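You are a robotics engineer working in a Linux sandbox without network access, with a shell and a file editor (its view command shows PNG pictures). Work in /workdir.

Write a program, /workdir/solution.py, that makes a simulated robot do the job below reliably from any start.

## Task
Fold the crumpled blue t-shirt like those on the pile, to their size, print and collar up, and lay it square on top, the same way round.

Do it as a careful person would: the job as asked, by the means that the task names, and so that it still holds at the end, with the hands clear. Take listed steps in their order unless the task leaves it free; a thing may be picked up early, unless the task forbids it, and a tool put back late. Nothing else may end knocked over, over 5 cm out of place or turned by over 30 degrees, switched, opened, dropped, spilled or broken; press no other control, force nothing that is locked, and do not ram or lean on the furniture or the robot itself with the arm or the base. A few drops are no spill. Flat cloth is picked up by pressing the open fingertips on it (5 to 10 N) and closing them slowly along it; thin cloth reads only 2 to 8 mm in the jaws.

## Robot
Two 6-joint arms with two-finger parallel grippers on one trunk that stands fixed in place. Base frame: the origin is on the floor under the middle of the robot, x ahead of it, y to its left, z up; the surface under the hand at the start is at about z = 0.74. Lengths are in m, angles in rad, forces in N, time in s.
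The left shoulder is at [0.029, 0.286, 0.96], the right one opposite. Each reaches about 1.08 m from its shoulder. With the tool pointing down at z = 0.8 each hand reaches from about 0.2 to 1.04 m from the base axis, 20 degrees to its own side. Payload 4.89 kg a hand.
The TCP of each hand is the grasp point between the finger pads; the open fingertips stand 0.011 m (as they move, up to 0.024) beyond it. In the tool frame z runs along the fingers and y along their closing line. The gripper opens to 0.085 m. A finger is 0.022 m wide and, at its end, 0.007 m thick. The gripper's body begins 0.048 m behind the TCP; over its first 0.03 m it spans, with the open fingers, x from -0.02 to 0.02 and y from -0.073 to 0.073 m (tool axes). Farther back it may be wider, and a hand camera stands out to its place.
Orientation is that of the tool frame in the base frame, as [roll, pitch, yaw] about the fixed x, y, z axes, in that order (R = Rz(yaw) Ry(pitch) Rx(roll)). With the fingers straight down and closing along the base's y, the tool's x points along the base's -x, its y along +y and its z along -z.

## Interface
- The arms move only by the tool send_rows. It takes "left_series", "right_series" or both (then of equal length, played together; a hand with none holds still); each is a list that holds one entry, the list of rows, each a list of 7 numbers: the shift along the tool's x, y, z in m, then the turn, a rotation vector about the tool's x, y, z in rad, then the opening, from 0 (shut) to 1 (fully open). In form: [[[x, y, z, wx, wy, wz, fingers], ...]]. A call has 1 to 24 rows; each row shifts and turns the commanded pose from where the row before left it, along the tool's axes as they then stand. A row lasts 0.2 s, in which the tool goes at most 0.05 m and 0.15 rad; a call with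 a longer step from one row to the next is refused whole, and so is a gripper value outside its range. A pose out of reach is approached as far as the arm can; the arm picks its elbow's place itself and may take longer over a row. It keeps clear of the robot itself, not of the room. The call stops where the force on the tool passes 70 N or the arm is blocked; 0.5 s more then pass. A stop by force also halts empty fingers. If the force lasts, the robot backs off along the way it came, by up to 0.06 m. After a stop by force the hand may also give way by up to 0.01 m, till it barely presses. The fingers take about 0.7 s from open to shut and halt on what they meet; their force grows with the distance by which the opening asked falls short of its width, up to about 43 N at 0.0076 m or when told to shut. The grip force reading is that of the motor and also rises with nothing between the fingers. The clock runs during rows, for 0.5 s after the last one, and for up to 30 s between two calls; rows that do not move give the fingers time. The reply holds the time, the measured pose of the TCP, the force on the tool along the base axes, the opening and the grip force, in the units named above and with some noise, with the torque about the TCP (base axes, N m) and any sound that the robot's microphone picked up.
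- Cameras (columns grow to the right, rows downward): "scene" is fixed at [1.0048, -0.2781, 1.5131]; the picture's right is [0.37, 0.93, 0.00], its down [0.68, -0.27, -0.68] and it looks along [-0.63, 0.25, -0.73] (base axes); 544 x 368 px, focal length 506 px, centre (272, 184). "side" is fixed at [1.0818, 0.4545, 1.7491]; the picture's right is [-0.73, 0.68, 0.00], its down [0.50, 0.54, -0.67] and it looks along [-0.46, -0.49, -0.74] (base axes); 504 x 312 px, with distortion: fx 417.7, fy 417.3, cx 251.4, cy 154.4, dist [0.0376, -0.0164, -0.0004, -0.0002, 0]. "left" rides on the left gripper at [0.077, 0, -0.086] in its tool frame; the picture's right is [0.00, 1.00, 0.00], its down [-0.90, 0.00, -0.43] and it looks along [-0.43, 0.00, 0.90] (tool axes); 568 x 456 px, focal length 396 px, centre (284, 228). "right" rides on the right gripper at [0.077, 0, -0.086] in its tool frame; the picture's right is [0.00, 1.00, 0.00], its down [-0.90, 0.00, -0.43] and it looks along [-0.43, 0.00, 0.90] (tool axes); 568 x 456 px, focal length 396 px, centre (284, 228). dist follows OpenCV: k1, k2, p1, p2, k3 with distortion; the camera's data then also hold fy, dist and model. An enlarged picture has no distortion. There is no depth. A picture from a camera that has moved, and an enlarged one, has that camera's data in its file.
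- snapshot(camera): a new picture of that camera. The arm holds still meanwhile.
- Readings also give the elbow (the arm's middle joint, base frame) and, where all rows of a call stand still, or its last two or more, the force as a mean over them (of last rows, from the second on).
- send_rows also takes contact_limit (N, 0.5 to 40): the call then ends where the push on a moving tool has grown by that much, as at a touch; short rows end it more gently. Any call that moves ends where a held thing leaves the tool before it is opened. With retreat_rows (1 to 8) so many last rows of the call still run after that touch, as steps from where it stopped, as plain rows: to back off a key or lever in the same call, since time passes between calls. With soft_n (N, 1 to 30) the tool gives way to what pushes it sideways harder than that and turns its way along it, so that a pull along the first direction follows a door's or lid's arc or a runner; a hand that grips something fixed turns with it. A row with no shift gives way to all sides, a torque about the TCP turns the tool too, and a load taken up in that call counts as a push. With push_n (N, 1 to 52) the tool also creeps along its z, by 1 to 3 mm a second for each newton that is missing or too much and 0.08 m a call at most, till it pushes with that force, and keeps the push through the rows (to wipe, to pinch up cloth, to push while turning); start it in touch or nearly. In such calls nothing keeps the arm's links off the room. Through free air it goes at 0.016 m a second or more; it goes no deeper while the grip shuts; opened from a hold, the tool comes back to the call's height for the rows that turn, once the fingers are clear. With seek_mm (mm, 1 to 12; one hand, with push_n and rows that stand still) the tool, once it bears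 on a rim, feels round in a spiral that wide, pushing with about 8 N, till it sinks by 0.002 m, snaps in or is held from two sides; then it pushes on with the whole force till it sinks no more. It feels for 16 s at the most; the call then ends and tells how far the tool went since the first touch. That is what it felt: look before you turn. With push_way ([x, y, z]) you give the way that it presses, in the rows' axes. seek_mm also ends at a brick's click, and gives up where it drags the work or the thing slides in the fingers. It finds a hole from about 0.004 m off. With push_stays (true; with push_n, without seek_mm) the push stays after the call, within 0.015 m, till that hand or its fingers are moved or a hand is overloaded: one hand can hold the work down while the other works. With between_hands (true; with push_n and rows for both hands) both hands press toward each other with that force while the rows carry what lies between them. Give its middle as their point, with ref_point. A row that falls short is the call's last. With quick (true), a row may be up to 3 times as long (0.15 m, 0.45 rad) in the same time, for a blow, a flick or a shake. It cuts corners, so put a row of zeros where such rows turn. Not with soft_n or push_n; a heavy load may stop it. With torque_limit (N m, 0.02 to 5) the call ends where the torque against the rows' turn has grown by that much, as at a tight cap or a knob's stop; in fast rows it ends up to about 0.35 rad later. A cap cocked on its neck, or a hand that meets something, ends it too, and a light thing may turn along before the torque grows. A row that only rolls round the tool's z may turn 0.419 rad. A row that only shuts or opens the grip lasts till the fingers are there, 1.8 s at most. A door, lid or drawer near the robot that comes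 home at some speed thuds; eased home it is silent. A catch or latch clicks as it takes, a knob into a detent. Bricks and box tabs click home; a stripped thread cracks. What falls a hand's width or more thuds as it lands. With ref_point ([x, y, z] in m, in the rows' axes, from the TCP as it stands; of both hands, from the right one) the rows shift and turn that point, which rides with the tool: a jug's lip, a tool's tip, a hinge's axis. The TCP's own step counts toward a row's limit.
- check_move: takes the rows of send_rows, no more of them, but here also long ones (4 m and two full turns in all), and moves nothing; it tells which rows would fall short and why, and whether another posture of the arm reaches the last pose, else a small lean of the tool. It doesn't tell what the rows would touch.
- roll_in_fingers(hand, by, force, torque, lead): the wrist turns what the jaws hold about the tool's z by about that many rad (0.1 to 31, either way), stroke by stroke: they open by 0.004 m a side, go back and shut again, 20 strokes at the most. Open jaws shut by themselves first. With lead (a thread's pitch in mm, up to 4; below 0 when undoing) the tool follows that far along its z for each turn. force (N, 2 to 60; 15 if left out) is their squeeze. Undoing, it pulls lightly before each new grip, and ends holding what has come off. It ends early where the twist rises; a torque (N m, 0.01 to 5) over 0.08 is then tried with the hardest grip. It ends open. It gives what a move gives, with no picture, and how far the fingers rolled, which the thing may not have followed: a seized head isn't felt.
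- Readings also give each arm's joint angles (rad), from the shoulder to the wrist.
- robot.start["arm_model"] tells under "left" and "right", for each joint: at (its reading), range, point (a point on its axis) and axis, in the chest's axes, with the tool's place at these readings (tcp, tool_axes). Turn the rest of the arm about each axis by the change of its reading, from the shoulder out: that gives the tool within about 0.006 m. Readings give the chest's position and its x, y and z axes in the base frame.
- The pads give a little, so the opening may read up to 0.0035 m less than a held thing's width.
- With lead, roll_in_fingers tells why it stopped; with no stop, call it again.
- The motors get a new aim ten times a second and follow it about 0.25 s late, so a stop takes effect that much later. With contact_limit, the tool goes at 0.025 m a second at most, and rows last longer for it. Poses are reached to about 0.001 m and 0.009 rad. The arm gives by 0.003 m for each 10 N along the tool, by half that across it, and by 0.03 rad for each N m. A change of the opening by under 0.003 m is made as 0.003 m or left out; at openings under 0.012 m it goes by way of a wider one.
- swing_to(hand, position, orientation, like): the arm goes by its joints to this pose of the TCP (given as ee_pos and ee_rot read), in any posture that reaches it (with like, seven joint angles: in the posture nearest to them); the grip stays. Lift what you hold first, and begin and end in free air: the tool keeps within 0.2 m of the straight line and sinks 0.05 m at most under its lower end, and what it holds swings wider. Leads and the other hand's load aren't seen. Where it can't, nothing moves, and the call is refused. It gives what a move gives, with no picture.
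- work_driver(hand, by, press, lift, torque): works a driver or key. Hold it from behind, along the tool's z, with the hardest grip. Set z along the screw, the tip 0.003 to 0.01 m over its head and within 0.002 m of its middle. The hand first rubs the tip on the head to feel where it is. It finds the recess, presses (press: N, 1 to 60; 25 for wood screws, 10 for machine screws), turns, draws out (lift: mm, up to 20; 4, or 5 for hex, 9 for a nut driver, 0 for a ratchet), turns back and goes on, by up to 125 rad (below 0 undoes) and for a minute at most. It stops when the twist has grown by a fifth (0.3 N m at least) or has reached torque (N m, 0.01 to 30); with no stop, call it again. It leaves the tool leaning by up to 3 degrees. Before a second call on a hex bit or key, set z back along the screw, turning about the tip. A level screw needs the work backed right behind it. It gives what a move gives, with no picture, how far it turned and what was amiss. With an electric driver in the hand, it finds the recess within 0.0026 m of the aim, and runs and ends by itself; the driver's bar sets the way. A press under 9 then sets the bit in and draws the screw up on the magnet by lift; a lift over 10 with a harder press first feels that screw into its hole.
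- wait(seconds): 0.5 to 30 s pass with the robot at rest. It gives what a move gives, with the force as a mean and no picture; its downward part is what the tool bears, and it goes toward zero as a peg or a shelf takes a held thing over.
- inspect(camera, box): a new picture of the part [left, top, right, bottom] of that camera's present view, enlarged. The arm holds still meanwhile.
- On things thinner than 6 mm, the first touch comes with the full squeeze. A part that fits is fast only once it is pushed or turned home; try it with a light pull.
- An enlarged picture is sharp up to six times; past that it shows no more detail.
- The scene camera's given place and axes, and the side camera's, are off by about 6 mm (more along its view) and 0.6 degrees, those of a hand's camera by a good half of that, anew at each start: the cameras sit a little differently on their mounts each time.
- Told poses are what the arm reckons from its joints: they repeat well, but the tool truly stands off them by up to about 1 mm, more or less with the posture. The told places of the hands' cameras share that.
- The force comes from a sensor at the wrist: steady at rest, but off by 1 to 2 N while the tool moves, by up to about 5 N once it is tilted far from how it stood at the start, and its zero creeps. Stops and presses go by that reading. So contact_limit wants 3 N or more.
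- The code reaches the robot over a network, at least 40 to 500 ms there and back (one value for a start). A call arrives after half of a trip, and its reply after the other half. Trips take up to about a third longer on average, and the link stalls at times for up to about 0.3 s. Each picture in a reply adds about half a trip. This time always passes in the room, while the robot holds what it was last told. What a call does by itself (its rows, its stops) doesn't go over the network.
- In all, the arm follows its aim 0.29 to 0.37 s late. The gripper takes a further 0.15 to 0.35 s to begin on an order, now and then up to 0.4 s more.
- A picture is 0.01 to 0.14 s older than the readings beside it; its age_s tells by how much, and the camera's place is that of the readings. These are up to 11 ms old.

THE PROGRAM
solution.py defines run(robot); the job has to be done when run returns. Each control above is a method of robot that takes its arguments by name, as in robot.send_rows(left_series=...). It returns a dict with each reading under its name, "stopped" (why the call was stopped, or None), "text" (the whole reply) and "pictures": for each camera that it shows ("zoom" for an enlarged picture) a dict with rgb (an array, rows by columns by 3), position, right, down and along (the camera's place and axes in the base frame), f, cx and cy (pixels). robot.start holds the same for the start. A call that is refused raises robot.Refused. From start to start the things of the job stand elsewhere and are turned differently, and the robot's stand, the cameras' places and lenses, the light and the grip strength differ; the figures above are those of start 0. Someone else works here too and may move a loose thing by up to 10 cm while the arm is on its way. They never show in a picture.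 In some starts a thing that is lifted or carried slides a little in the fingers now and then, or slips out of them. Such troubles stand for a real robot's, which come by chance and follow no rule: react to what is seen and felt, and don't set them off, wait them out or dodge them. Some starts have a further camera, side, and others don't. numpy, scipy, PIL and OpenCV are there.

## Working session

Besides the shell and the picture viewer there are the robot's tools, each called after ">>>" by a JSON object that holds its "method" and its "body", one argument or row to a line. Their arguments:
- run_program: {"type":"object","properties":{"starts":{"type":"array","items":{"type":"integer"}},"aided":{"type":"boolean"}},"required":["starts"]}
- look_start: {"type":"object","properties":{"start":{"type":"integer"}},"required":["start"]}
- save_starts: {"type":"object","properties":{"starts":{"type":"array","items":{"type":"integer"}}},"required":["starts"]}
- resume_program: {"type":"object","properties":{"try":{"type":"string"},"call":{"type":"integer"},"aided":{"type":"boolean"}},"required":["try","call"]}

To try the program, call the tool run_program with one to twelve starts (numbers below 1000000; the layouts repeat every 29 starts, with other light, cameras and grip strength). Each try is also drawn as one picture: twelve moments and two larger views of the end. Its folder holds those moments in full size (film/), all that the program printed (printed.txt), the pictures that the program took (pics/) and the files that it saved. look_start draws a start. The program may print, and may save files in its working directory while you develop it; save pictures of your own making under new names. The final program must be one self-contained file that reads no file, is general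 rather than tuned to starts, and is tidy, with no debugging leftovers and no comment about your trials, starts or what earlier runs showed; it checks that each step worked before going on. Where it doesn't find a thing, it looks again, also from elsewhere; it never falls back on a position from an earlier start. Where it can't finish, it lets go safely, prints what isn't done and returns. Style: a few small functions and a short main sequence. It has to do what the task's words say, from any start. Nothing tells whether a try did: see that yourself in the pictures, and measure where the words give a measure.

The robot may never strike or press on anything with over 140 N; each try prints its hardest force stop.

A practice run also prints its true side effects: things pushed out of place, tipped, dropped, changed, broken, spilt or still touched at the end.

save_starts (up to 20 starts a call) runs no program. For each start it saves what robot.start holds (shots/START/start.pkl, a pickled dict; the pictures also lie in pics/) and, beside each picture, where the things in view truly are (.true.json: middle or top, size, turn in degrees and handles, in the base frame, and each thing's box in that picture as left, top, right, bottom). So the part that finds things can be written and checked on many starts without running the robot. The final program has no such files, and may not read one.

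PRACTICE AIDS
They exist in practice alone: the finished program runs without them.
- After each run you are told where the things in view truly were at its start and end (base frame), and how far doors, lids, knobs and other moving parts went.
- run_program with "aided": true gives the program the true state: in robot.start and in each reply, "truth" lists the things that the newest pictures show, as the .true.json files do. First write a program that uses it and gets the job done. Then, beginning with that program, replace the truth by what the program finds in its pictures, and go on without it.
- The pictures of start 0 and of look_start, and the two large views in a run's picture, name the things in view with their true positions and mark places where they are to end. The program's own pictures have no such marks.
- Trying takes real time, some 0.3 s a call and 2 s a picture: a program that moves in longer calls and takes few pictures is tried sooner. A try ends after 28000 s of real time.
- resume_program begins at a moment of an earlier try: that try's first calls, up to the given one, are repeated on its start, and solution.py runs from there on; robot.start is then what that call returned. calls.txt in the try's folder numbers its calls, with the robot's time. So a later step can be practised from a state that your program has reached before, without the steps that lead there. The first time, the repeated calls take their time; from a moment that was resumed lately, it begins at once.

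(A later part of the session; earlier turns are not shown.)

```bash
cd /workdir; sed -n 1,520p src/main.py
```

```text
"""Fold the crumpled t-shirt like those on the pile and lay it on top of them."""
from collections import namedtuple
from contextlib import suppress
from dataclasses import dataclass, replace

import cv2
import numpy as np
from scipy.spatial.transform import Rotation

HANDS = ("left", "right")
OTHER = {"left": "right", "right": "left"}
SIDE = {"left": 1, "right": -1}
TABLE = 0.74
OPEN = 0.085    # the fingers' widest gap
BITE = 0.028    # so much of a cloth's edge goes between the fingers
TIP = 0.024     # from the TCP to the shut fingertips
REACH = 1.04    # from a shoulder, for a hand that carries the folded shirt
ATTEMPTS = 12
FOLDED_AREA, OPEN_AREA = 0.07, 0.125    # a folded shirt covers less, a spread one more
CELL = 0.002    # of the maps seen from above
GRID = np.stack(np.meshgrid(np.arange(0.1, 1.4, CELL), np.arange(-1.1, 1.1, CELL), indexing="ij"), -1)

# Half the outline of a flat t-shirt about its middle: toward the hem, toward the side.
HALF_SHIRT = np.array([(-0.24, 0.06), (-0.195, 0.15), (-0.13, 0.26), (-0.045, 0.215),
                       (-0.05, 0.172), (0.09, 0.172), (0.23, 0.172)])
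SHIRT = np.vstack([HALF_SHIRT, HALF_SHIRT[::-1] * (1, -1)])
# Points on the room that the shirt takes up while it is laid flat, and while it still lies doubled.
FLAT_ROOM = np.vstack([SHIRT, SHIRT / 2, SHIRT * (1, 0), SHIRT * (-0.9, 0.9), (-0.26, 0.08), (-0.26, -0.08)])
DOUBLED_ROOM = np.array([(along, side * across) for side in (1, -1)
                         for along, across in ((-0.2, 0.28), (-0.14, 0.3), (-0.04, 0.26), (0.06, 0.24))])

Aim = namedtuple("Aim", "xy z yaw gap tilt", defaults=(None, None, 0))
Pick = namedtuple("Pick", "xy out")    # a spot to pinch, and the way from it to the cloth's edge
View = namedtuple("View", "cloth logo table")
Packet = namedtuple("Packet", "frame length width top logo")


class Setback(Exception):
    """A step did not work."""


class Missed(Setback):
    """The fingers shut on nothing."""


class Short(Setback):
    """A hand did not get to its aim."""


class Stopped(Setback):
    """The robot ended a move early."""


def require(condition, trouble, kind=Setback):
    if not condition:
        raise kind(trouble)


def norm(vector):
    return np.linalg.norm(vector, axis=-1)


class Frame:
    """An origin on the table with an axis u, and v to the left of it."""

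    def __init__(self, origin, axis):
        self.origin, self.u = np.asarray(origin, float), axis / norm(axis)
        self.v = np.array([-self.u[1], self.u[0]])
        self.yaw = np.arctan2(self.u[1], self.u[0])

    def at(self, along, across):
        return self.origin + np.multiply.outer(along, self.u) + np.multiply.outer(across, self.v)

    def local(self, points):
        return (points - self.origin) @ self.u, (points - self.origin) @ self.v


@dataclass
class Desk:
    top: np.ndarray            # the map of the table
    pile: Packet
    site: Frame = None         # where the shirt is to lie flat
    berth: np.ndarray = None   # where the pile is to stand meanwhile
    home: np.ndarray = None    # where the pile was first slid from


# ---------------------------------------------------------------- moving

class Arms:
    """Moves the fingertips of both hands; a tool points down and leans outward only to reach."""

    def __init__(self, robot):
        self.robot, self.state = robot, robot.start
        chest = np.array(robot.start["chest position"])
        self.shoulder = {h: chest + robot.start["arm_model"][h]["point"][0] for h in HANDS}
        self.gap = {h: OPEN for h in HANDS}
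        self.aim_error = {h: np.zeros(2) for h in HANDS}    # of the hand's camera: ahead, to the left
        self.bounds = -0.4, 0.4    # of y for an idle hand; walls may stand close beyond the table's ends

    def reach(self, hand, xy):
        return norm(xy - self.shoulder[hand][:2])

    def pose(self, hand):
        return np.array(self.state[hand + "_ee_pos"]), Rotation.from_euler("xyz", self.state[hand + "_ee_rot"])

    def place(self, hand):
        """Where the fingertips are."""
        position, turn = self.pose(hand)
        fingers = turn.apply([0, 0, 1])
        tip = position + TIP * fingers - [0, 0, 0.011 * norm(fingers[:2])]
        _, _, z, w = (turn * Rotation.from_rotvec([0, np.pi, 0])).as_quat()
        return Aim(tip[:2], tip[2], 2 * np.arctan(z / w), self.gap[hand])

    def holds(self, hand):
        return self.gap[hand] == 0 and self.state[hand + "_finger_gap"] > 0.001

    def tool_pose(self, hand, xy, z, yaw, tilt):
        """The pose that puts the fingertips there, with the least lean that the arm needs for it."""
        out = (xy - self.shoulder[hand][:2]) / self.reach(hand, xy)
        lean = np.linspace(0, 1.1, 221)
        wrist_out = np.sqrt(max(self.reach(hand, xy) ** 2 - 0.127 ** 2, 0)) - 0.267 * np.sin(lean) - 0.1 * np.cos(lean)
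        wrist_z = z + 0.267 * np.cos(lean) - 0.1 * np.sin(lean)
        wrist = np.hypot(wrist_out, wrist_z - self.shoulder[hand][2])
        lean = lean[np.argmin(np.maximum(wrist, 0.8) + (wrist_z < TABLE + 0.135))]
        turn = Rotation.from_rotvec([lean * out[1], -lean * out[0], 0]) * Rotation.from_euler("xyz", [tilt, np.pi, yaw])
        return np.array([*xy, z + 0.011 * np.sin(lean)]) - turn.apply([0, 0, TIP]), turn

    def path(self, hands, stops, speed):
        """Poses and gaps of the hands, about a row apart, on straight lines through the stops."""
        here = {h: np.hstack(self.place(h)) for h in hands}
        path = [{h: (*self.pose(h), self.gap[h]) for h in hands}]
        for stop in stops:
            there = dict(here)
            for h, (xy, z, yaw, gap, tilt) in stop.items():
                out = xy - self.shoulder[h][:2]
                there[h] = np.array([*xy, z, np.arctan2(out[1], out[0]) if yaw is None else yaw,
                                     here[h][4] if gap is None else gap, tilt])
            count = max(max(norm(there[h][:3] - here[h][:3]) / (0.2 * speed), abs(there[h][3] - here[h][3]) / 0.13)
                        for h in hands)
            for share in np.linspace(0, 1, int(count) + 2)[1:]:
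                between = {h: here[h] + share * (there[h] - here[h]) for h in hands}
                path.append({h: (*self.tool_pose(h, p[:2], p[2], p[3], p[5]), p[4]) for h, p in between.items()})
            here = there
        return path

    def move(self, *stops, speed=0.22, rest=0):
        """Goes through the stops (hand: Aim), then stands still for so many rows."""
        hands = [h for h in HANDS if any(h in stop for stop in stops)]
        path = self.path(hands, stops, speed)
        rows = [row for a, b in zip(path, path[1:] + path[-1:] * rest) for row in rows_between(a, b)]
        rows += rows[-1:] * (rest - 1)
        for first in range(0, len(rows), 24):
            part = rows[first:first + 24]
            self.send({h: [row[h][0] for row in part] for h in hands})
            for h in hands:
                require(norm(self.pose(h)[0] - part[-1][h][1]) < 0.025, f"the {h} hand fell short", Short)

    def grip(self, hands, gap, rest=0, **options):
        self.send({h: [[0] * 6 + [self.gap[h] / OPEN]] * rest + [[0] * 6 + [gap / OPEN]] for h in hands}, **options)

    def send(self, rows, **options):
        try:
            self.state = self.robot.send_rows(**{h + "_series": [r] for h, r in rows.items()}, **options)
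        except self.robot.Refused as refusal:
            raise Setback(str(refusal))
        self.gap.update({h: r[-1][6] * OPEN for h, r in rows.items()})
        require(not self.state["stopped"], self.state["stopped"], Stopped)

    def parked(self, hand, y=0.0):
        """The aim for an idle hand, out of the way of one that works at that y."""
        y = SIDE[hand] * np.clip(SIDE[hand] * y + 0.58, 0.35, 0.85)
        return Aim(np.array([0.45, np.clip(y, *self.bounds)]), 1.05)

    def travel(self, first, *stops):
        """As move, but an idle hand makes way, and low hands first go straight up."""
        first = {**{OTHER[h]: self.parked(OTHER[h], aim.xy[1]) for h, aim in first.items() if self.gap[OTHER[h]]}, **first}
        low = {h: self.place(h) for h in first if self.place(h).z < TABLE + 0.09}
        rise = [{h: p._replace(z=p.z + 0.06) for h, p in low.items()}] if low else []
        self.move(*rise, first, *stops)


def rows_between(start, end):
    """Rows (hand: the row and the position it leads to) that keep within a row's limits."""
    shift = {h: end[h][0] - start[h][0] for h in start}
    turn = {h: (start[h][1].inv() * end[h][1]).as_rotvec() for h in start}
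    count = 1 + int(max(max(norm(shift[h]) / 0.0495, norm(turn[h]) / 0.148) for h in start))
    for i in range(count):
        row = {}
        for h, (position, rotation, _) in start.items():
            axes = rotation * Rotation.from_rotvec(turn[h] * i / count)
            numbers = [*axes.inv().apply(shift[h] / count), *turn[h] / count, np.clip(end[h][2] / OPEN, 0, 1)]
            row[h] = [float(n) for n in numbers], position + shift[h] * (i + 1) / count
        yield row


# ---------------------------------------------------------------- seeing

def see(picture, height=TABLE + 0.004):
    """Maps of what the picture shows, taken to lie at that height. Colours count against the table's."""
    rgb = cv2.GaussianBlur(picture["rgb"].astype(np.float32), (0, 0), 0.8) + 4
    warmth = np.log(rgb[..., 0] / rgb[..., 2])
    warmth -= np.percentile(warmth[(rgb.max(2) > 40) & (warmth < 0.75)], 85)
    light = rgb[..., 2] / np.median(rgb[..., 2][abs(warmth) < 0.05])
    ray = np.dstack([GRID, np.full(GRID.shape[:2], height)]) - picture["position"]
    depth = np.maximum(ray @ picture["along"], 1e-3)
    column = (picture["cx"] + picture["f"] * (ray @ picture["right"]) / depth).astype(np.float32)
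    row = (picture["cy"] + picture["f"] * (ray @ picture["down"]) / depth).astype(np.float32)
    warmth, light = (cv2.remap(image, column, row, cv2.INTER_LINEAR) for image in (warmth, light))
    DEV['ortho'] = cv2.remap(picture["rgb"], column, row, cv2.INTER_LINEAR)  #dev
    blue = morph((warmth < -0.55) & (light > 0.2), cv2.MORPH_OPEN, 0.002)
    white = (warmth < -0.2) & (light > 0.85) & morph(blue, cv2.MORPH_DILATE, 0.016)
    logo = morph((warmth > 0.4) & (light > 0.1), cv2.MORPH_CLOSE, 0.012)
    table = morph((abs(warmth) < 0.11) & (light > 0.4), cv2.MORPH_OPEN, 0.02)
    return View(morph(blue | white | logo, cv2.MORPH_CLOSE, 0.004), logo, table)


def morph(mask, operation, radius):
    size = 2 * round(radius / CELL) + 1
    return cv2.morphologyEx(mask.astype(np.uint8), operation, cv2.getStructuringElement(cv2.MORPH_ELLIPSE, (size, size))) > 0


def outlines(mask):
    """The outlines of a map's patches, largest first."""
    found, _ = cv2.findContours(mask.astype(np.uint8), cv2.RETR_EXTERNAL, cv2.CHAIN_APPROX_NONE)
    return sorted((GRID[c[:, 0, 1], c[:, 0, 0]] for c in found), key=area, reverse=True)


def area(outline):
    return cv2.contourArea(outline.astype(np.float32))


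def cells(points):
    return np.round((points - GRID[0, 0]) / CELL).astype(np.int32)


def lookup(grid, points):
    index = cells(points).clip(0, np.array(grid.shape) - 1)
    return grid[index[..., 0], index[..., 1]]


def filled(outline):
    return cv2.fillPoly(np.zeros(GRID.shape[:2], np.uint8), [cells(outline)[:, ::-1]], 1) > 0


def box(points, toward):
    """The least rectangle round the points: its frame, with u as near that direction as may be, length and width."""
    middle, _, angle = cv2.minAreaRect(points.astype(np.float32))
    angles = np.radians(angle + 90 * np.arange(4))
    axes = np.column_stack([np.cos(angles), np.sin(angles)])
    frame = Frame(middle, axes[np.argmax(axes @ toward)])
    return frame, *np.ptp(frame.local(points), axis=1)


def covered(pile, margin):
    along, across = pile.frame.local(GRID)
    return (abs(along) < pile.length / 2 + margin) & (abs(across) < pile.width / 2 + margin)


def find_packets(view, top):
    """Folded shirts in view. The logo lies nearer the fold than the collar, so u points to the collar."""
    patches = outlines(morph(filled_all(view.cloth), cv2.MORPH_OPEN, 0.04))
    for logo in outlines(view.logo):
        middle, radius = cv2.minEnclosingCircle(logo.astype(np.float32))
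        if radius < 0.03 or area(logo) < 0.65 * np.pi * radius ** 2:
            continue
        middle = GRID[filled(logo)].mean(0)
        for patch in patches:
            frame, length, width = box(patch, GRID[filled(patch)].mean(0) - middle)
            if lookup(filled(patch), middle) and max(length, width) < 0.33 and area(patch) > 0.75 * length * width:
                along, across = frame.local(GRID[view.cloth & morph(filled(patch), cv2.MORPH_DILATE, 0.02)])
                along = along[abs(across) < width / 3]
                yield Packet(Frame(frame.at((along.min() + along.max()) / 2, 0), frame.u), np.ptp(along), width, top, middle)


def filled_all(mask):
    return np.any([filled(outline) for outline in outlines(mask)[:4]] + [mask], axis=0)


def picture_of(arms, hand, xy, z=1.27, yaw=0.0):
    """A picture of that spot from above, or from as near as the arm gets."""
    aim = Aim(xy, z, yaw, OPEN)
    for _ in range(12):
        position, turn = arms.tool_pose(hand, aim.xy, z, yaw, 0)
        eye, look = position + turn.apply([0.077, 0, -0.086]), turn.apply([-0.36, 0, 1])
        aim = aim._replace(xy=aim.xy + 0.25 * (xy - eye[:2] - look[:2] * (TABLE - eye[2]) / look[2]))
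    with suppress(Short):
        arms.travel({hand: aim})
    picture = arms.robot.snapshot(camera=hand)["pictures"][hand]
    error = Rotation.from_rotvec([0, 0, yaw]).apply([*arms.aim_error[hand], 0])
    return {**picture, "position": picture["position"] - error}


def nearer(arms, xy):
    return min(HANDS, key=lambda hand: arms.reach(hand, xy))


def measure_pile(arms, pile):
    """Two pictures from above give the pile's height, then its outline at that height."""
    hand = nearer(arms, pile.frame.origin)
    pictures, logos = [], []
    for across in (0.06, -0.06):
        pictures.append(picture_of(arms, hand, pile.frame.at(0, across), 1.12, pile.frame.yaw))
        found = packet_near(pictures[-1], pile)
        logos.append(found.logo)
    slopes = [(p["position"][:2] - logo) / (p["position"][2] - pile.top) for p, logo in zip(pictures, logos)]
    parallax = slopes[0] - slopes[1]
    pile = pile._replace(top=pile.top + (logos[1] - logos[0]) @ parallax / (parallax @ parallax))
    a, b = (packet_near(picture, pile) for picture in pictures)
    pile = Packet(Frame((a.frame.origin + b.frame.origin) / 2, a.frame.u + b.frame.u),
                  (a.length + b.length) / 2, (a.width + b.width) / 2, pile.top, (a.logo + b.logo) / 2)
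    note('pile', pile.frame.origin, np.degrees(pile.frame.yaw), pile.length, pile.width, pile.top, pile.frame.local(pile.logo))  #dev
    show('pile', pile.frame.origin, [corners_of(*pile[:3])], half=0.2)  #dev
    return pile


def packet_near(picture, pile):
    found = [p for p in find_packets(see(picture, pile.top), pile.top) if norm(p.frame.origin - pile.frame.origin) < 0.16]
    require(found, "the pile is not where it was")
    return found[0]


def survey(arms, known):
    """Finds the table, the pile and the loose shirt's outline; a shirt that is nowhere else lies on the known pile."""
    table = cloth = np.zeros(GRID.shape[:2], bool)
    packets = [known.pile] if known else []
    for x, y in ((0.42, 0.3), (0.3, 0.25), (0.55, 0.2), (0.45, 0.38)):
        arms.travel({h: Aim(np.array([x, SIDE[h] * y]), 1.34, 0.0, OPEN) for h in HANDS})
        for hand in HANDS:
            picture = arms.robot.snapshot(camera=hand)["pictures"][hand]
            view = see(picture)
            for patch in outlines(view.table)[:1]:
                table = table | filled(patch)
            cloth = cloth | view.cloth
            packets += find_packets(see(picture, TABLE + 0.04), TABLE + 0.04)
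        if packets and table.any():
            top = filled(cv2.convexHull(GRID[table].astype(np.float32))[:, 0])
            arms.bounds = GRID[top][:, 1].min(), GRID[top][:, 1].max()
            pile = known.pile if known else max(packets, key=lambda p: min(p.length, p.width))
            loose = outlines(cloth & top & ~covered(pile, 0.05))
            if loose and area(loose[0]) > 0.015:
                with suppress(Setback):
                    pile = measure_pile(arms, pile)
                return Desk(top, pile, *plan_site(arms, top, pile), known and known.home), loose[0]
    require(known, "the shirt and the pile were not both found")
    return known, None


def room(free, spots, shape):
    """How clear of the bounds of the free map a shape's points stay at each of those spots."""
    clearance = cv2.distanceTransform(np.pad(free, 1).astype(np.uint8), cv2.DIST_L2, 5)[1:-1, 1:-1] * CELL
    return lookup(clearance, spots[:, None] + shape).min(1)


def pile_spots(pile, free, step):
    """Spots within the free map that the pile may be slid to, its own among them, and how far it slides to each."""
    along, across = step * np.mgrid[-round(0.4 / step):0.4 / step, -round(0.4 / step):0.4 / step].reshape(2, -1)
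    spots, ways = pile.frame.at(along, across), abs(along) + abs(across)
    edge = pile.frame.at(*np.mgrid[-1:2, -1:2].reshape(2, -1) * [[pile.length / 2], [pile.width / 2]]) - pile.frame.origin
    fits = (room(free, spots, edge) >= 0.005) | (ways == 0)
    return spots[fits], ways[fits]


def plan_site(arms, top, pile):
    """A site for the flat shirt that needs little stretch of the arms, and a berth for the pile clear of it.

    The pile is to leave its place only where the shirt would else lie at the limit of reach."""
    spots = GRID[230:400:5, 350:-350:5].reshape(-1, 2)
    strain = np.max([arms.reach(h, spots + (0.22, SIDE[h] * 0.06)) for h in HANDS], 0)
    cramp = np.maximum(0.37 - np.min([arms.reach(h, spots + (-0.245, SIDE[h] * 0.075)) for h in HANDS], 0), 0)
    cost = strain + 3 * np.maximum(strain - 0.92, 0) + 9 * np.maximum(strain - 1.02, 0) + 9 * cramp
    on_table = room(top, spots, FLAT_ROOM)
    spots, cost, on_table = (values[(on_table >= 0.02) & (strain < 1.1)] for values in (spots, cost, on_table))
    plans = []
    for berth, way in zip(*pile_spots(pile, morph(top, cv2.MORPH_ERODE, 0.015), 0.04)):
        along, across = Frame(berth, pile.frame.u).local(spots[:, None] + FLAT_ROOM)
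        off_pile = np.hypot(np.maximum(abs(along) - pile.length / 2, 0), np.maximum(abs(across) - pile.width / 2, 0))
        clear = np.minimum(on_table, off_pile.min(1) - 0.023)
        total = cost - 2 * np.minimum(clear, 0.06) + (way > 0) * (0.4 + 0.5 * way)
        if np.any(clear >= 0.02) and (way == 0 or arms.reach(nearer(arms, berth), berth) < 0.88):
            best = np.argmin(total + 99 * (clear < 0.02))
            plans.append((total[best], spots[best], berth))
    require(plans, "there is no room to spread the shirt")
    _, site, berth = min(plans, key=lambda plan: plan[0])
    note('site', site, max(arms.reach(h, site + (0.22, SIDE[h] * 0.06)) for h in HANDS), 'berth', pile.frame.local(berth), berth)  #dev
    return Frame(site, np.array([1, 0])), berth


def plan_aside(desk):
    """The place nearest the site with room for the doubled shirt, which is wider, and for the hands that lay it."""
    spots = desk.site.at(*np.mgrid[0:0.1:11j, -0.1:0.1:21j].reshape(2, -1))
    plans = []
    for yaw in (0, 0.78, -0.78):
        axes = Frame((0, 0), np.array([np.cos(yaw), np.sin(yaw)]))
        clear = np.minimum(room(desk.top & ~covered(desk.pile, 0.02), spots, axes.at(*DOUBLED_ROOM.T)),
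                           room(desk.top, spots, axes.at(0.23, np.array([0.3, -0.3]))))
        cost = norm(spots - desk.site.origin) - 6 * np.minimum(clear, 0.025) + 0.03 * abs(yaw)
        plans.append((cost.min(), Frame(spots[np.argmin(cost)], axes.u)))
    return min(plans, key=lambda plan: plan[0])[1]


def find_shirt(arms, desk, xy=None, turn=0):
    """The outline of the shirt near that spot, and whether its print shows."""
    xy = desk.site.origin if xy is None else xy
    for _ in range(3):
        view = see(picture_of(arms, nearer(arms, xy), xy, yaw=desk.site.yaw + turn))
        patches = outlines(view.cloth & desk.top & ~covered(desk.pile, 0.012))
        require(patches and area(patches[0]) > 0.01, "the shirt is not in view")
        middle = (patches[0].min(0) + patches[0].max(0)) / 2
        if norm(middle - xy) < 0.15:
            break
        xy = middle
    return patches[0], (view.logo & filled(patches[0])).sum() * CELL ** 2 > 0.0042


def calibrate(arms, desk):
    """The flat shirt seems to shift as the camera turns; that tells how far off the camera's aim is."""
    hand = nearer(arms, desk.site.origin)
    turn = -SIDE[hand]
    turned, straight = (complex(*GRID[filled(find_shirt(arms, desk, turn=t)[0])].mean(0)) for t in (turn, 0))
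    error = (turned - straight) / (np.exp(1j * turn) - 1) / np.exp(1j * desk.site.yaw)
    note('aim', error.real, error.imag)  #dev
    if abs(error) < 0.02:
        arms.aim_error[hand] += (error.real, error.imag)


def corner(outline, direction, bite=0.025, favour=0):
    """The pick that far inside the outline's farthest point in that direction."""
    tip = outline[np.argmax(outline @ direction + favour)]
    out = tip - GRID[filled(outline) & (norm(GRID - tip) < 0.05)].mean(0)
    return Pick(tip - bite * out / norm(out), out / norm(out))


def rim(outline, xy, out, bite=BITE):
    """The pick that far inside the place where a line from that spot leaves the outline."""
    along, across = Frame(xy, out).local(outline)
    require(np.any(abs(across) < 0.006), "the shirt's edge is not where it should be")
    return Pick(xy + (along[abs(across) < 0.006].max() - bite) * out, out)


def hem_corner(outline, frame, hand):
    """The pick at the hem's corner on that hand's side, with the shirt's side edge between the fingers."""
    tip = Frame(*corner(outline, frame.u + 0.8 * SIDE[hand] * frame.v, 0))
    end, out = (tip.u - SIDE[hand] * tip.v) / np.sqrt(2), (tip.u + SIDE[hand] * tip.v) / np.sqrt(2)
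    return rim(outline, tip.origin - 0.018 * end, out)


def sleeve_end(outline, frame, hand):
    return rim(outline, frame.at(-0.12, 0), SIDE[hand] * frame.v)


# ---------------------------------------------------------------- handling cloth

def shutting_along(way, near):
    """The yaw, nearest the given one, at which the fingers shut along that way."""
    return near + (np.arctan2(way[1], way[0]) - near) % np.pi - np.pi / 2


def straddle(arms, desk, hand, pick, gap):
    """The aim with one fingertip over the pick, and the other that far out from it, over free table."""
    xy, out = pick
    arm = Frame(xy, xy - arms.shoulder[hand][:2])
    if arms.reach(hand, xy) > 0.9:
        out = arm.v * np.sign(arm.v @ out)
    free = morph(desk.top, cv2.MORPH_ERODE, 0.01) & ~covered(desk.pile, 0.018)
    for turn in (0, 0.5, -0.5, 1, -1):
        way = Frame((0, 0), out).at(np.cos(turn), np.sin(turn))
        if lookup(free, np.array([xy, xy + gap * way])).all():
            if turn: note('turned', turn)  #dev
            return Aim(xy + gap / 2 * way, TABLE + 0.06, shutting_along(way, arm.yaw - 0.3 * SIDE[hand]), gap)
    raise Setback("the shirt lies too near the pile or the table's edge")


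def pinch(arms, desk, picks, gap=0.042, tilt=0.0):
    """Presses one fingertip on the cloth (hand: Pick), and sweeps the edge in to it with the other.

    On many layers, a tilt keeps the sweeping fingertip down on the table."""
    aims, rows = {}, {}
    for h, pick in picks.items():
        aim = straddle(arms, desk, h, pick, gap)
        inward = np.sign((aim.xy - pick.xy) @ [np.sin(aim.yaw), -np.cos(aim.yaw)])
        aims[h] = aim._replace(tilt=-inward * tilt)
        rows[h] = [[0, float(step * inward * gap / 6), step * tilt * gap / 4, 0, 0, 0, share * gap / OPEN]
                   for step, share in [(0, 1)] * (5 if tilt else 3) + [(1, 0.67), (1, 0.33), (1, 0), (0, 0)]]
    arms.travel(aims, {h: aim._replace(z=TABLE + 0.008 + 0.025 * tilt) for h, aim in aims.items()})
    try:
        arms.send(rows, push_n=7)
    except Stopped:
        arms.grip(picks, 0)
    snap(arms, picks)  #dev
    note('gaps', [arms.state[h + '_finger_gap'] * 1000 for h in picks])  #dev
    if not all(arms.holds(h) for h in picks):
        arms.grip(picks, gap)
        raise Missed("the fingers missed the cloth")


def catch(arms, desk, hand, pick):
    """Shuts the fingers just clear of the table, on an edge that stands up; tells whether they hold it."""
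    aim = straddle(arms, desk, hand, Pick(pick.xy - 0.018 * pick.out, pick.out), 0.068)
    arms.travel({hand: aim}, {hand: aim._replace(z=TABLE + 0.004)})
    snap(arms, [hand])  #dev
    arms.send({hand: [[0] * 6 + [share * aim.gap / OPEN] for share in (0.8, 0.6, 0.4, 0.2, 0, 0, 0)]})
    snap(arms, [hand])  #dev
    note('catch', arms.state[hand + '_finger_gap'] * 1000)  #dev
    if not arms.holds(hand):
        arms.grip([hand], 0.042)
    return arms.holds(hand)


def retried(step):
    """After a miss, the step begins again with a fresh look."""
    def again(*args):
        for _ in range(2):
            try:
                return step(*args)
            except Missed as miss:
                print(miss)
                note('MISS')  #dev
        return step(*args)
    return again
```

```bash
cd /workdir; sed -n 520,1060p src/main.py
```

```text
def release(arms, ways):
    """Lets go, and tips the pinched ends over in those directions as the fingers rise."""
    arms.grip(ways, 0.028)
    places = {h: arms.place(h) for h in ways}
    arms.move({h: Aim(xy + 0.04 * ways[h], z + 0.006, yaw) for h, (xy, z, yaw, *_) in places.items()}, speed=0.1)


def abreast(frame, along, span, z, square=False):
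    """Aims side by side; square turns the fingers to shut along the frame."""
    return {h: Aim(frame.at(along, SIDE[h] * span / 2), z, frame.yaw - SIDE[h] * np.pi / 2 if square else None)
            for h in HANDS}


def stretch(arms, site, along, z, span, step):
    """Lifts the cloth and parts the hands till it is taut between them; gives that span."""
    arms.travel(abreast(site, along, span, z))
    slack = np.inf
    while True:
        arms.move(abreast(site, along, span, z), rest=2)
        pull = np.subtract(arms.state["right_mean force"], arms.state["left_mean force"])[:2] @ site.v
        slack = min(slack, pull)
        note('stretch', span, pull)  #dev
        if pull > slack + 2.5:
            return span
        span += step
        require(span < 0.65, "the shirt does not come taut")


def lay(arms, site, start, end, span, hang):
    """Brushes the hanging cloth down on the table between those places along the site, and lets go."""
    way = np.sign(end - start)
    arms.move(abreast(site, start, span, TABLE + hang + 0.03),
              abreast(site, start + 0.05 * way, span, TABLE + hang - 0.05),
              abreast(site, end - 0.08 * way, span, TABLE + 0.06),
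              abreast(site, end, span - 0.008, TABLE + 0.012))
    release(arms, {h: SIDE[h] * site.v for h in HANDS})


def fold_over(arms, ends, height, way, tug=0):
    """Carries the pinched spots over to their ends (hand: spot) in arcs, and lets go.

    The arcs end beyond that by the tug, which draws the flap straight."""
    stops = []
    for share in np.linspace(0, 1, 9)[1:]:
        stops.append({})
        for h, end in ends.items():
            xy, _, yaw, *_ = arms.place(h)
            turn = shutting_along(way, yaw) - yaw
            stops[-1][h] = Aim(xy + (end + tug - xy) * (1 - np.cos(np.pi * share)) / 2,
                               TABLE + height * share + 0.42 * norm(end - xy) * np.sin(np.pi * share),
                               yaw + share * turn * (abs(turn) < 0.9))
    arms.move(*stops, {h: stops[-1][h]._replace(xy=end) for h, end in ends.items()}, speed=0.16)
    release(arms, {h: way for h in ends})


def slide(arms, desk, xy):
    """Pushes the pile along its own axes to that spot, with both fingertips of a free hand low at its side."""
    pile, middle = desk.pile, desk.pile.frame.origin
    hand = min((h for h in HANDS if arms.gap[h]), key=lambda h: arms.reach(h, middle))
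    desk.home = middle if desk.home is None else desk.home
    for axis, size in ((pile.frame.u, pile.length), (pile.frame.v, pile.width)):
        distance = (xy - middle) @ axis
        if abs(distance) > 0.005:
            way = np.sign(distance) * axis
            yaw = pile.frame.yaw + np.pi / 2 * (way @ pile.frame.v)
            start, end = middle - (size / 2 + 0.05) * way, middle + (abs(distance) - size / 2) * way
            arms.travel({hand: Aim(start, TABLE + 0.16, yaw, OPEN)}, {hand: Aim(start, TABLE - 0.004, yaw)})
            arms.move({hand: Aim(end, TABLE - 0.004, yaw)}, {hand: Aim(end - 0.03 * way, TABLE + 0.01, yaw)},
                      {hand: Aim(end - 0.03 * way, TABLE + 0.16, yaw)}, speed=0.1)
            middle = middle + distance * axis
            desk.pile = pile._replace(frame=Frame(middle, pile.frame.u))


# ---------------------------------------------------------------- spreading

@retried
def pick_tip(arms, desk, xy):
    """Pinches an outstanding tip on the left, and gives the hand.

    A shirt spread face up comes down turned over if a hand takes it on the other hand's side."""
    outline, face_up = find_shirt(arms, desk, xy)
    middle = GRID[filled(outline)].mean(0)
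    hands, side = HANDS, 1
    if face_up and area(outline) > OPEN_AREA:
        hands, side = [nearer(arms, middle)], -SIDE[nearer(arms, middle)]
    free = morph(desk.top, cv2.MORPH_ERODE, 0.016) & ~covered(desk.pile, 0.05)
    handy = lookup(free, outline) & (np.min([arms.reach(h, outline) for h in hands], 0) < 1.02)
    outward = outline - middle
    tip = corner(outline, outward[np.argmax(norm(outward) + 0.4 * side * outward @ desk.site.v + handy)], favour=handy)
    show('heap', outline.mean(0), [outline], [tip.xy])  #dev
    hand = min(hands, key=lambda h: max(arms.reach(h, tip.xy), 0.95))
    pinch(arms, desk, {hand: tip})
    return hand


def make_room(arms, desk, hand):
    """Slides the pile to its berth, while that hand holds the shirt up out of the way."""
    if norm(desk.berth - desk.pile.frame.origin) > 0.03:
        arms.move({hand: arms.place(hand)._replace(z=TABLE + 0.25)}, {hand: Aim(arms.place(hand).xy, TABLE + 0.62)})
        slide(arms, desk, desk.berth)
        arms.travel({OTHER[hand]: arms.parked(OTHER[hand])})


def trail(arms, site, hand):
    """Lets the shirt hang from the hand, then draws it out so that its lowest corner lies on the table."""
    foot = site.at(-0.08, -SIDE[hand] * 0.1)
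    arms.move({hand: arms.place(hand)._replace(z=max(arms.place(hand).z, TABLE + 0.25))})
    arms.travel({hand: Aim(foot, TABLE + 0.6)})
    arms.move({hand: Aim(foot + 0.03 * SIDE[hand] * site.v, TABLE + 0.53)},
              {hand: Aim(site.at(-0.03, SIDE[hand] * 0.25), TABLE + 0.3)})
    return foot


@retried
def pick_tail(arms, desk, hand, foot):
    """Pinches the end of the trail with that hand; gives its distance from the other hand."""
    held = arms.place(OTHER[hand])
    view = see(picture_of(arms, hand, foot + 0.05 * SIDE[hand] * desk.site.v, 1.12))
    patches = outlines(view.cloth & desk.top & ~covered(desk.pile, 0.012) & (norm(GRID - foot) < 0.35))
    require(patches, "the shirt's lowest corner is not in view")
    tip = corner(patches[0], foot - held.xy, 0.022)
    require(norm(tip.xy - held.xy) > 0.2, "the shirt does not hang loose")
    show('tail', foot, [patches[0]], [tip.xy])  #dev
    pinch(arms, desk, {hand: tip})
    return np.hypot(norm(tip.xy - held.xy), held.z - TABLE)


def lay_by_ends(arms, desk, hand, swaps):
    """A shirt hung by a cuff or a hem corner has the corner opposite, or the other cuff, lowest.

    A swap gives up the first grip, which may be neither, for the lowest corner."""
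    for turn in range(3):
        foot = trail(arms, desk.site, hand)
        span = pick_tail(arms, desk, OTHER[hand], foot)
        if turn >= swaps:
            span = stretch(arms, desk.site, 0.08, TABLE + 0.39, span - 0.02, 0.024)
            if span > 0.46:
                return lay(arms, desk.site, 0.2, -0.19, span - 0.02, 0.35)
        arms.travel(abreast(desk.site, 0.0, 0.3, TABLE + 0.3))
        arms.grip([hand], 0.04)
        arms.move({hand: Aim(desk.site.at(-0.11, SIDE[hand] * 0.3), TABLE + 0.3)})
        hand = OTHER[hand]
    raise Setback("no two opposite corners were found")


def far_hem(outline, site):
    """Picks at the corners of the hem, if that lies straight along the far side."""
    ends = [outline[np.argmax(outline @ (site.u + 0.8 * SIDE[h] * site.v))] for h in HANDS]
    if 0.27 < norm(ends[0] - ends[1]) < 0.37:
        hem = Frame(np.mean(ends, 0), np.array([[0, 1], [-1, 0]]) @ (ends[0] - ends[1]))
        along, across = hem.local(outline)
        body = lookup(filled(outline), hem.at(*np.mgrid[-0.15:-0.025:0.01, -0.12:0.12:0.01]))
        note('hem?', along.max(), body.mean(), np.degrees(hem.yaw - site.yaw), np.ptp(across[along > -0.12]))  #dev
        if along.max() < 0.025 and body.mean() > 0.95 and np.ptp(across[along > -0.12]) < 0.39:
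            return {h: hem_corner(outline, hem, h) for h in HANDS}


def triangle_picks(outline, site):
    """Picks for a shirt that lies folded slantwise with its peak ahead.

    The shorter side from the peak to the base is the hem if it is straight; else the cuffs are picked."""
    outward = {h: SIDE[h] * site.v - 0.5 * site.u for h in HANDS}
    hand = min(HANDS, key=lambda h: norm(corner(outline, outward[h]).xy - corner(outline, site.u).xy))
    end, peak = (corner(outline, way, 0).xy for way in (outward[hand], site.u))
    require(norm(peak - end) > 0.2, "the shirt is still bunched up")
    along, across = Frame(end, peak - end).local(outline)
    bulges = [(SIDE[hand] * across[abs(along - a) < 0.004]).max() for a in np.arange(0.06, norm(peak - end) - 0.02, 0.01)]
    note('slant', norm(peak - end), min(bulges), max(bulges))  #dev
    if 0.3 < norm(peak - end) < 0.36 and np.abs(bulges).max() < 0.02:
        return {hand: corner(outline, outward[hand]), OTHER[hand]: corner(outline, site.u)}
    return max(({h: corner(outline, outward[h]), OTHER[h]: corner(outline, site.u - 0.9 * SIDE[h] * site.v)} for h in HANDS),
               key=lambda picks: apart(picks) + max(pick.xy @ site.u for pick in picks.values()))


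def apart(picks):
    return norm(picks["left"].xy - picks["right"].xy)


def touchdown(desk):
    """Where along the site the collar is to meet the table. Dragged in over slanting edges, the shoulders would bunch."""
    cornered = not lookup(desk.top, desk.site.at(-0.24, np.array([0.24, -0.24]))).all()
    return max(-0.26 if cornered else -0.33, 0.28 - desk.site.origin[0])


def lay_by_picks(arms, desk, aside, picks):
    """What proves as wide as the hem is laid away from the robot on the site; anything wider, toward it and aside.

    Gives the place that it was laid on."""
    site = desk.site
    pinch(arms, desk, picks)
    if apart(picks) < 0.37:
        span = stretch(arms, site, -0.15, TABLE + 0.5, apart(picks) - 0.025, 0.012)
    else:
        span = stretch(arms, aside, 0.1, TABLE + 0.4, apart(picks) - 0.05, 0.024)
    if span < 0.37:
        lay(arms, site, touchdown(desk), 0.218, span - 0.006, 0.45)
        return site
    lay(arms, aside, 0.22, -0.19, span - 0.02, 0.36)
    return aside


def body_frame(outline, frame, start, end):
    """The middle of the shirt with u along its two straight sides, and its length and width."""
    lines = [edge_line(outline, frame, side, start, end) for side in (1, -1)]
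    frame = Frame((lines[0].origin + lines[1].origin) / 2, lines[0].u + lines[1].u)
    along, across = frame.local(outline)
    hem = np.median(along[(abs(across) < 0.07) & (along > along.mean())])
    width = np.subtract(*(frame.local(line.at((start + end) / 2, 0))[1] for line in lines))
    note('body', width, hem - along.min(), np.degrees(lines[0].yaw), np.degrees(lines[1].yaw))  #dev
    return Frame(frame.at((hem + along.min()) / 2, 0), frame.u), hem - along.min(), width


def neck(outline, frame):
    """The middle between the collar's two tips."""
    along, across = frame.local(outline)
    tips = [outline[np.argmin(along + (abs(across - side * 0.055) > 0.04))] for side in (1, -1)]
    note('neck', frame.local(np.mean(tips, 0))[1], norm(tips[0] - tips[1]), (tips[0] - tips[1]) @ frame.u)  #dev
    return np.mean(tips, 0)


def flat_frame(outline, site):
    """The middle of the flat shirt, with u from its neck to its hem."""
    along = site.local(outline)[0]
    body, length, _ = body_frame(outline, box(outline[along > along.max() - 0.24], site.u)[0], -0.1, 0.08)
    hem = Frame(body.at(length / 2, 0), body.at(length / 2, 0) - neck(outline, body))
    return Frame(hem.at(-0.23, 0), hem.u)


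def edge_line(outline, frame, side, start, end):
    """The straight line through that side of the outline between two places along the frame."""
    along, across = frame.local(outline)
    edge = (along > start) & (along < end) & (side * across > 0)
    require(edge.sum() > 20, "the shirt has no straight side")
    slope, offset = np.polyfit(along[edge], across[edge], 1)
    return Frame(frame.at(0, offset), frame.u + slope * frame.v)


def lies_flat(outline, site):
    """Whether the outline is a flat shirt's: it lacks none of the body, and has nothing beyond."""
    if np.ptp(site.local(outline)[0]) < 0.43:
        return False
    frame = flat_frame(outline, site)
    cloth, shirt = filled(outline), filled(frame.at(*SHIRT.T))
    body = morph(shirt, cv2.MORPH_ERODE, 0.012) & (abs(frame.local(GRID)[1]) < 0.155)
    lacking, beyond = body & ~cloth, cloth & ~morph(shirt, cv2.MORPH_DILATE, 0.03)
    note('misfit', lacking.sum() * CELL ** 2 * 1e4, beyond.sum() * CELL ** 2 * 1e4)  #dev
    show('flat', site.origin, [outline, frame.at(*SHIRT.T)])  #dev
    return max(lacking.sum(), beyond.sum()) * CELL ** 2 < 0.0006


def spread(arms, desk, xy, swaps):
    """Lays the shirt flat and face down, with its collar toward the robot."""
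    hand = pick_tip(arms, desk, xy)
    make_room(arms, desk, hand)
    place = aside = plan_aside(desk)
    note('aside', aside.origin - desk.site.origin, aside.yaw)  #dev
    lay_by_ends(arms, replace(desk, site=aside), hand, swaps)
    for rounds_left in range(5, -1, -1):
        outline, face_up = find_shirt(arms, replace(desk, site=place))
        hem = far_hem(outline, place)
        if hem and place is desk.site and lies_flat(outline, place):
            return require(not face_up, "the shirt lies face up")
        require(rounds_left > (0 if hem else 3), "the shirt does not lie flat")
        picks = hem or triangle_picks(outline, place)
        show('hem' if hem else 'triangle', place.origin, [outline], [p.xy for p in picks.values()])  #dev
        with suppress(Missed):
            place = lay_by_picks(arms, desk, aside, picks)


# ---------------------------------------------------------------- folding

@retried
def fold_sleeve(arms, desk, hand, crease, shift):
    """Lays the sleeve over the crease; shifted toward the collar, it draws the side edge taut."""
    outline, _ = find_shirt(arms, desk)
    pick = sleeve_end(outline, crease, hand)
    along, across = crease.local(pick.xy)
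    end = crease.at(along - shift, SIDE[hand] * 0.008 - across)
    show('side', desk.site.origin, [outline, crease.at(np.array([-0.3, 0.3]), np.zeros(2))], [pick.xy, end])  #dev
    pinch(arms, desk, {hand: pick})
    fold_over(arms, {hand: end}, 0.022, -SIDE[hand] * crease.v)


@retried
def fold_hem(arms, desk, hand, crease, flat):
    """The hem's corner, which the sleeve may have drawn up or over, goes to the mirror of its flat place."""
    outline, _ = find_shirt(arms, desk)
    pick = hem_corner(outline, crease, hand)
    along, across = crease.local(hem_corner(flat, crease, hand).xy)
    end = crease.at(along - 0.007, SIDE[hand] * 0.003 - across)
    beyond = SIDE[hand] * crease.local(pick.xy)[1] + BITE
    note('hem out', beyond)  #dev
    show('side', desk.site.origin, [outline, crease.at(np.array([-0.3, 0.3]), np.zeros(2))], [pick.xy, end])  #dev
    if beyond < 0.01:
        return
    if beyond < 0.04 and catch(arms, desk, hand, pick):
        end += 0.018 * SIDE[hand] * crease.v
    else:
        pinch(arms, desk, {hand: pick})
    fold_over(arms, {hand: end}, 0.014, -SIDE[hand] * crease.v, 0.014 * crease.u)


def fold_sides(arms, desk):
    calibrate(arms, desk)
    outline, _ = find_shirt(arms, desk)
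    frame = flat_frame(outline, desk.site)
    note('flat at', frame.at(0.23, 0.172), frame.at(0.23, -0.172))  #dev
    for hand, shift in (("right", 0), ("left", 0.015)):
        crease = Frame(frame.at(0, SIDE[hand] * (desk.pile.width / 2 - 0.003)), frame.u)
        fold_sleeve(arms, desk, hand, crease, shift)
        fold_hem(arms, desk, hand, crease, outline)


@retried
def fold_in_half(arms, desk):
    """Lays the collar on the hem; gives the place of the packet."""
    outline, _ = find_shirt(arms, desk)
    strip, length, width = body_frame(outline, box(outline, desk.site.u)[0], -0.18, 0.08)
    collar = Frame(neck(outline, strip), strip.u)
    note('strip', length, width, np.ptp(strip.local(outline)[1]), area(outline) / length, np.degrees(strip.yaw))  #dev
    picks = {h: rim(outline, collar.at(0.06, SIDE[h] * 0.074), -strip.u, 0.032) for h in HANDS}
    along = np.mean([strip.local(pick.xy)[0] for pick in picks.values()])
    ends = {h: strip.at(0.004 - along, SIDE[h] * 0.075) for h in HANDS}
    show('strip', strip.origin, [corners_of(strip, length, desk.pile.width)], [p.xy for p in picks.values()] + list(ends.values()))  #dev
    require(length > 0.46 and abs(strip.local(collar.origin)[1]) < 0.014 and width > desk.pile.width - 0.023
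            and np.ptp(strip.local(outline)[1]) < desk.pile.width + 0.02, "the sides are not folded straight")
    pinch(arms, desk, picks, 0.048, 0.1)
    fold_over(arms, ends, 0.026, strip.u)
    return strip.at(length / 4, 0)


# ---------------------------------------------------------------- stacking

def find_packet(arms, desk, xy):
    """The outline and the measures of the folded shirt, seen by the camera that measures the pile."""
    view = see(picture_of(arms, nearer(arms, desk.pile.frame.origin), xy, 1.12), TABLE + 0.012)
    patches = outlines(view.cloth & desk.top & ~covered(desk.pile, 0.012))
    require(patches, "the folded shirt is not in view")
    frame, length, width = body_frame(patches[0], box(patches[0], desk.site.u)[0], -0.085, 0.07)
    along = frame.local(patches[0])[0]
    packet = Packet(Frame(frame.at((along.min() + along.max()) / 2, 0), frame.u), np.ptp(along), width, None, None)
    note('packet', packet.length, width, np.ptp(frame.local(patches[0])[1]), area(patches[0]) / packet.length / width)  #dev
    show('packet', frame.origin, [corners_of(*packet[:3])], half=0.2)  #dev
    require(neat(view, patches[0], desk.pile._replace(frame=packet.frame)), "the shirt is not folded neatly")
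    return patches[0], packet


def neat(view, outline, pile):
    """Whether that outline is square and like the pile's, with the logo round, in the middle and toward the fold."""
    logos = outlines(view.logo & filled(outline))
    if not logos:
        return False
    along, across = pile.frame.local(outline)
    edges = np.array([-along.min(), along.max(), -across.min(), across.max()]) - np.repeat([pile.length, pile.width], 2) / 2
    roundness = area(logos[0]) / np.pi / cv2.minEnclosingCircle(logos[0].astype(np.float32))[1] ** 2
    logo = pile.frame.local(GRID[filled(logos[0])].mean(0))
    fill = area(outline) / np.prod(box(outline, pile.frame.u)[1:])
    note('neat', edges, fill, roundness, area(logos[0]) * 1e4, logo)  #dev
    return (np.all(abs(edges) < [0.018, 0.024, 0.022, 0.022]) and fill > 0.84
            and roundness > 0.78 and area(logos[0]) > 0.0045 and logo[0] < -0.008 and abs(logo[1]) < 0.016)


def sticks_out(outline, frame):
    """Whether a tip stands far out from the bulk, on any side."""
    along, across = frame.local(GRID[filled(outline)])
    ways = np.array([along, -along, across, -across])
    note('tips', ways.max(1) - np.percentile(ways, 98, axis=1))  #dev
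    return np.any(ways.max(1) - np.percentile(ways, 98, axis=1) > 0.018)


def plan_stand(arms, desk, packet):
    """The nearest place for the pile at which both hands reach its far end, and pass each other's arm at its near end."""
    spots, cost = pile_spots(desk.pile, desk.top & ~covered(packet, 0.05), 0.01)
    axes = Frame((0, 0), desk.pile.frame.u)
    for hand in HANDS:
        far, near = (spots + axes.at(end, SIDE[hand] * 0.08) for end in (0.14, -0.1))
        cost += 10 * np.maximum(arms.reach(hand, far) - REACH, 0)
        cost += 10 * np.maximum(0.342 - (near - arms.shoulder[OTHER[hand]][:2]) @ (1, 0.8 * SIDE[hand]), 0)
    return spots[np.argmin(cost)]


@retried
def carry(arms, desk, xy):
    """Lifts the packet by the ends of its fold, and brushes it down on the pile."""
    outline, (packet, length, width, *_) = find_packet(arms, desk, xy)
    pile, top, span = desk.pile.frame, desk.pile.top, width - 0.044
    fold = np.mean([packet.local(rim(outline, packet.at(0, side * span / 2), -packet.u, 0.032).xy)[0] for side in (1, -1)])
    pinch(arms, desk, {h: Pick(packet.at(fold, SIDE[h] * span / 2), -packet.u) for h in HANDS}, 0.052, 0.22)
    arms.move(abreast(packet, -0.07, span, TABLE + 0.12, True),
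              abreast(packet, 0.0, span, top + length + 0.02, True),
              abreast(pile, 0.14, span, top + length + 0.02, True), speed=0.16, rest=2)
    cams(arms)  #dev
    arms.move(*(abreast(pile, along, span, top + height, True) for along, height in
                ((0.12, length - 0.03), (0.04, length - 0.08), (-0.06, 0.07), (fold - 0.003, 0.028))), speed=0.12)
    arms.grip(HANDS, 0.034)


def find_stack(arms, pile):
    """What shows of the pile with the shirt on it, and its outline."""
    picture = picture_of(arms, nearer(arms, pile.frame.origin), pile.frame.origin, 1.2, pile.frame.yaw)
    view = see(picture, pile.top + 0.02)
    patches = outlines(view.cloth & covered(pile, 0.2))
    require(patches, "the pile is not in view")
    show('final', pile.frame.origin, [corners_of(*pile[:3])], half=0.2)  #dev
    cams(arms)  #dev
    return view, patches[0]


def slide_back(arms, desk, xy):
    """Pushes the pile back to that spot, till it is seen to be there."""
    with suppress(Setback):
        for _ in range(4):
            if xy is None or norm(desk.pile.frame.origin - xy) < 0.022:
                return
            slide(arms, desk, xy)
            frame, *sizes = box(find_stack(arms, desk.pile)[1], desk.pile.frame.u)
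            if max(sizes) < 0.3:
                desk.pile = desk.pile._replace(frame=frame)
            note('back', desk.pile.frame.local(xy), np.degrees(desk.pile.frame.yaw))  #dev
    print("the pile is not quite back in its place")


def stack(arms, desk, xy):
    """Lays the packet on the pile. A pile beyond one hand's reach is slid nearer for that."""
    desk.pile = measure_pile(arms, desk.pile)
    berth, stand = desk.pile.frame.origin, plan_stand(arms, desk, find_packet(arms, desk, xy)[1])
    note('stand', desk.pile.frame.local(stand))  #dev
    try:
        if norm(stand - berth) > 0.015:
            slide(arms, desk, stand)
            desk.pile = measure_pile(arms, desk.pile)
            note('slid', desk.pile.frame.local(stand))  #dev
        carry(arms, desk, xy)
        view, outline = find_stack(arms, desk.pile)
        require(neat(view, outline, desk.pile), "the shirt does not lie square on the pile")
        require(not sticks_out(outline, desk.pile.frame), "a corner of the shirt sticks out")
    except Setback:
        let_go(arms, desk.site)
        slide_back(arms, desk, berth)
        raise


def loosen(arms, desk, xy, top):
    """Lifts the folded shirt at that spot by its upper layers, so that it falls open, and trails it out on the site."""
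    hand = nearer(arms, xy)
    aim = Aim(xy, top + 0.12, None, 0.06)
    arms.travel({hand: aim}, {hand: aim._replace(z=top + 0.02)})
    arms.send({hand: [[0] * 6 + [gap / OPEN] for gap in [0.06] * 8 + [0.04, 0.02, 0, 0]]}, push_n=6)
    note('loosen', arms.state[hand + '_finger_gap'] * 1000)  #dev
    require(arms.holds(hand), "the fingers missed the folded shirt")
    let_go(arms, desk.site)


def respread(arms, desk, shirt):
    """Spreads the shirt anew, from wherever a setback has left it."""
    if shirt is None:
        loosen(arms, desk, desk.pile.frame.origin, desk.pile.top)
    elif area(shirt) < FOLDED_AREA:
        loosen(arms, desk, shirt.mean(0), TABLE)
    else:
        return spread(arms, desk, shirt.mean(0), swaps=area(shirt) < OPEN_AREA)
    spread(arms, desk, desk.site.origin, swaps=1)


def let_go(arms, site):
    """Trails whatever the hands hold out on the site, by the hand with the most in it, with the tail on the left."""
    shut = sorted((h for h in HANDS if not arms.gap[h]), key=lambda h: -arms.state[h + "_finger_gap"])
    with suppress(Setback):
        for hand in shut[1:]:
            arms.grip([hand], 0.04)
        for hand in filter(arms.holds, shut[:1]):
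            held = arms.place(hand)
            arms.move({hand: Aim(held.xy + (site.origin - held.xy) * 0.15, max(held.z, TABLE + 0.4), held.yaw)})
            arms.travel({hand: Aim(site.at(-0.05, 0.1), TABLE + 0.55)}, {hand: Aim(site.at(-0.05, -0.15), TABLE + 0.06)})
    if shut:
        with suppress(Setback):
            arms.grip(shut, 0.04)


def clear_hands(arms):
    """Takes the hands up and to their sides, singly, in case one is in the other's way."""
    for hand in 2 * sorted(HANDS, key=lambda h: -SIDE[h] * arms.place(h).xy[1]):
        with suppress(Setback):
            here = arms.place(hand)
            arms.move({hand: here._replace(z=max(here.z, TABLE + 0.15))}, {hand: arms.parked(hand)})


def run(robot):
    robot = Spy(robot)  #dev
    arms, desk = Arms(robot), None
    for attempt in range(ATTEMPTS):
        try:
            desk, shirt = survey(arms, desk)
            if attempt:
                respread(arms, desk, shirt)
            else:
                spread(arms, desk, shirt.mean(0), swaps=0)
            fold_sides(arms, desk)
            stack(arms, desk, fold_in_half(arms, desk))
            break
        except (Setback, ValueError) as trouble:    # the latter: an outline too odd to be measured
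            print(trouble)
            note('SETBACK', repr(trouble))  #dev
            let_go(arms, desk and desk.site)
            clear_hands(arms)
    else:
        print("not done: the shirt does not lie neatly folded on the pile")
    if desk:
        slide_back(arms, desk, desk.home)
```

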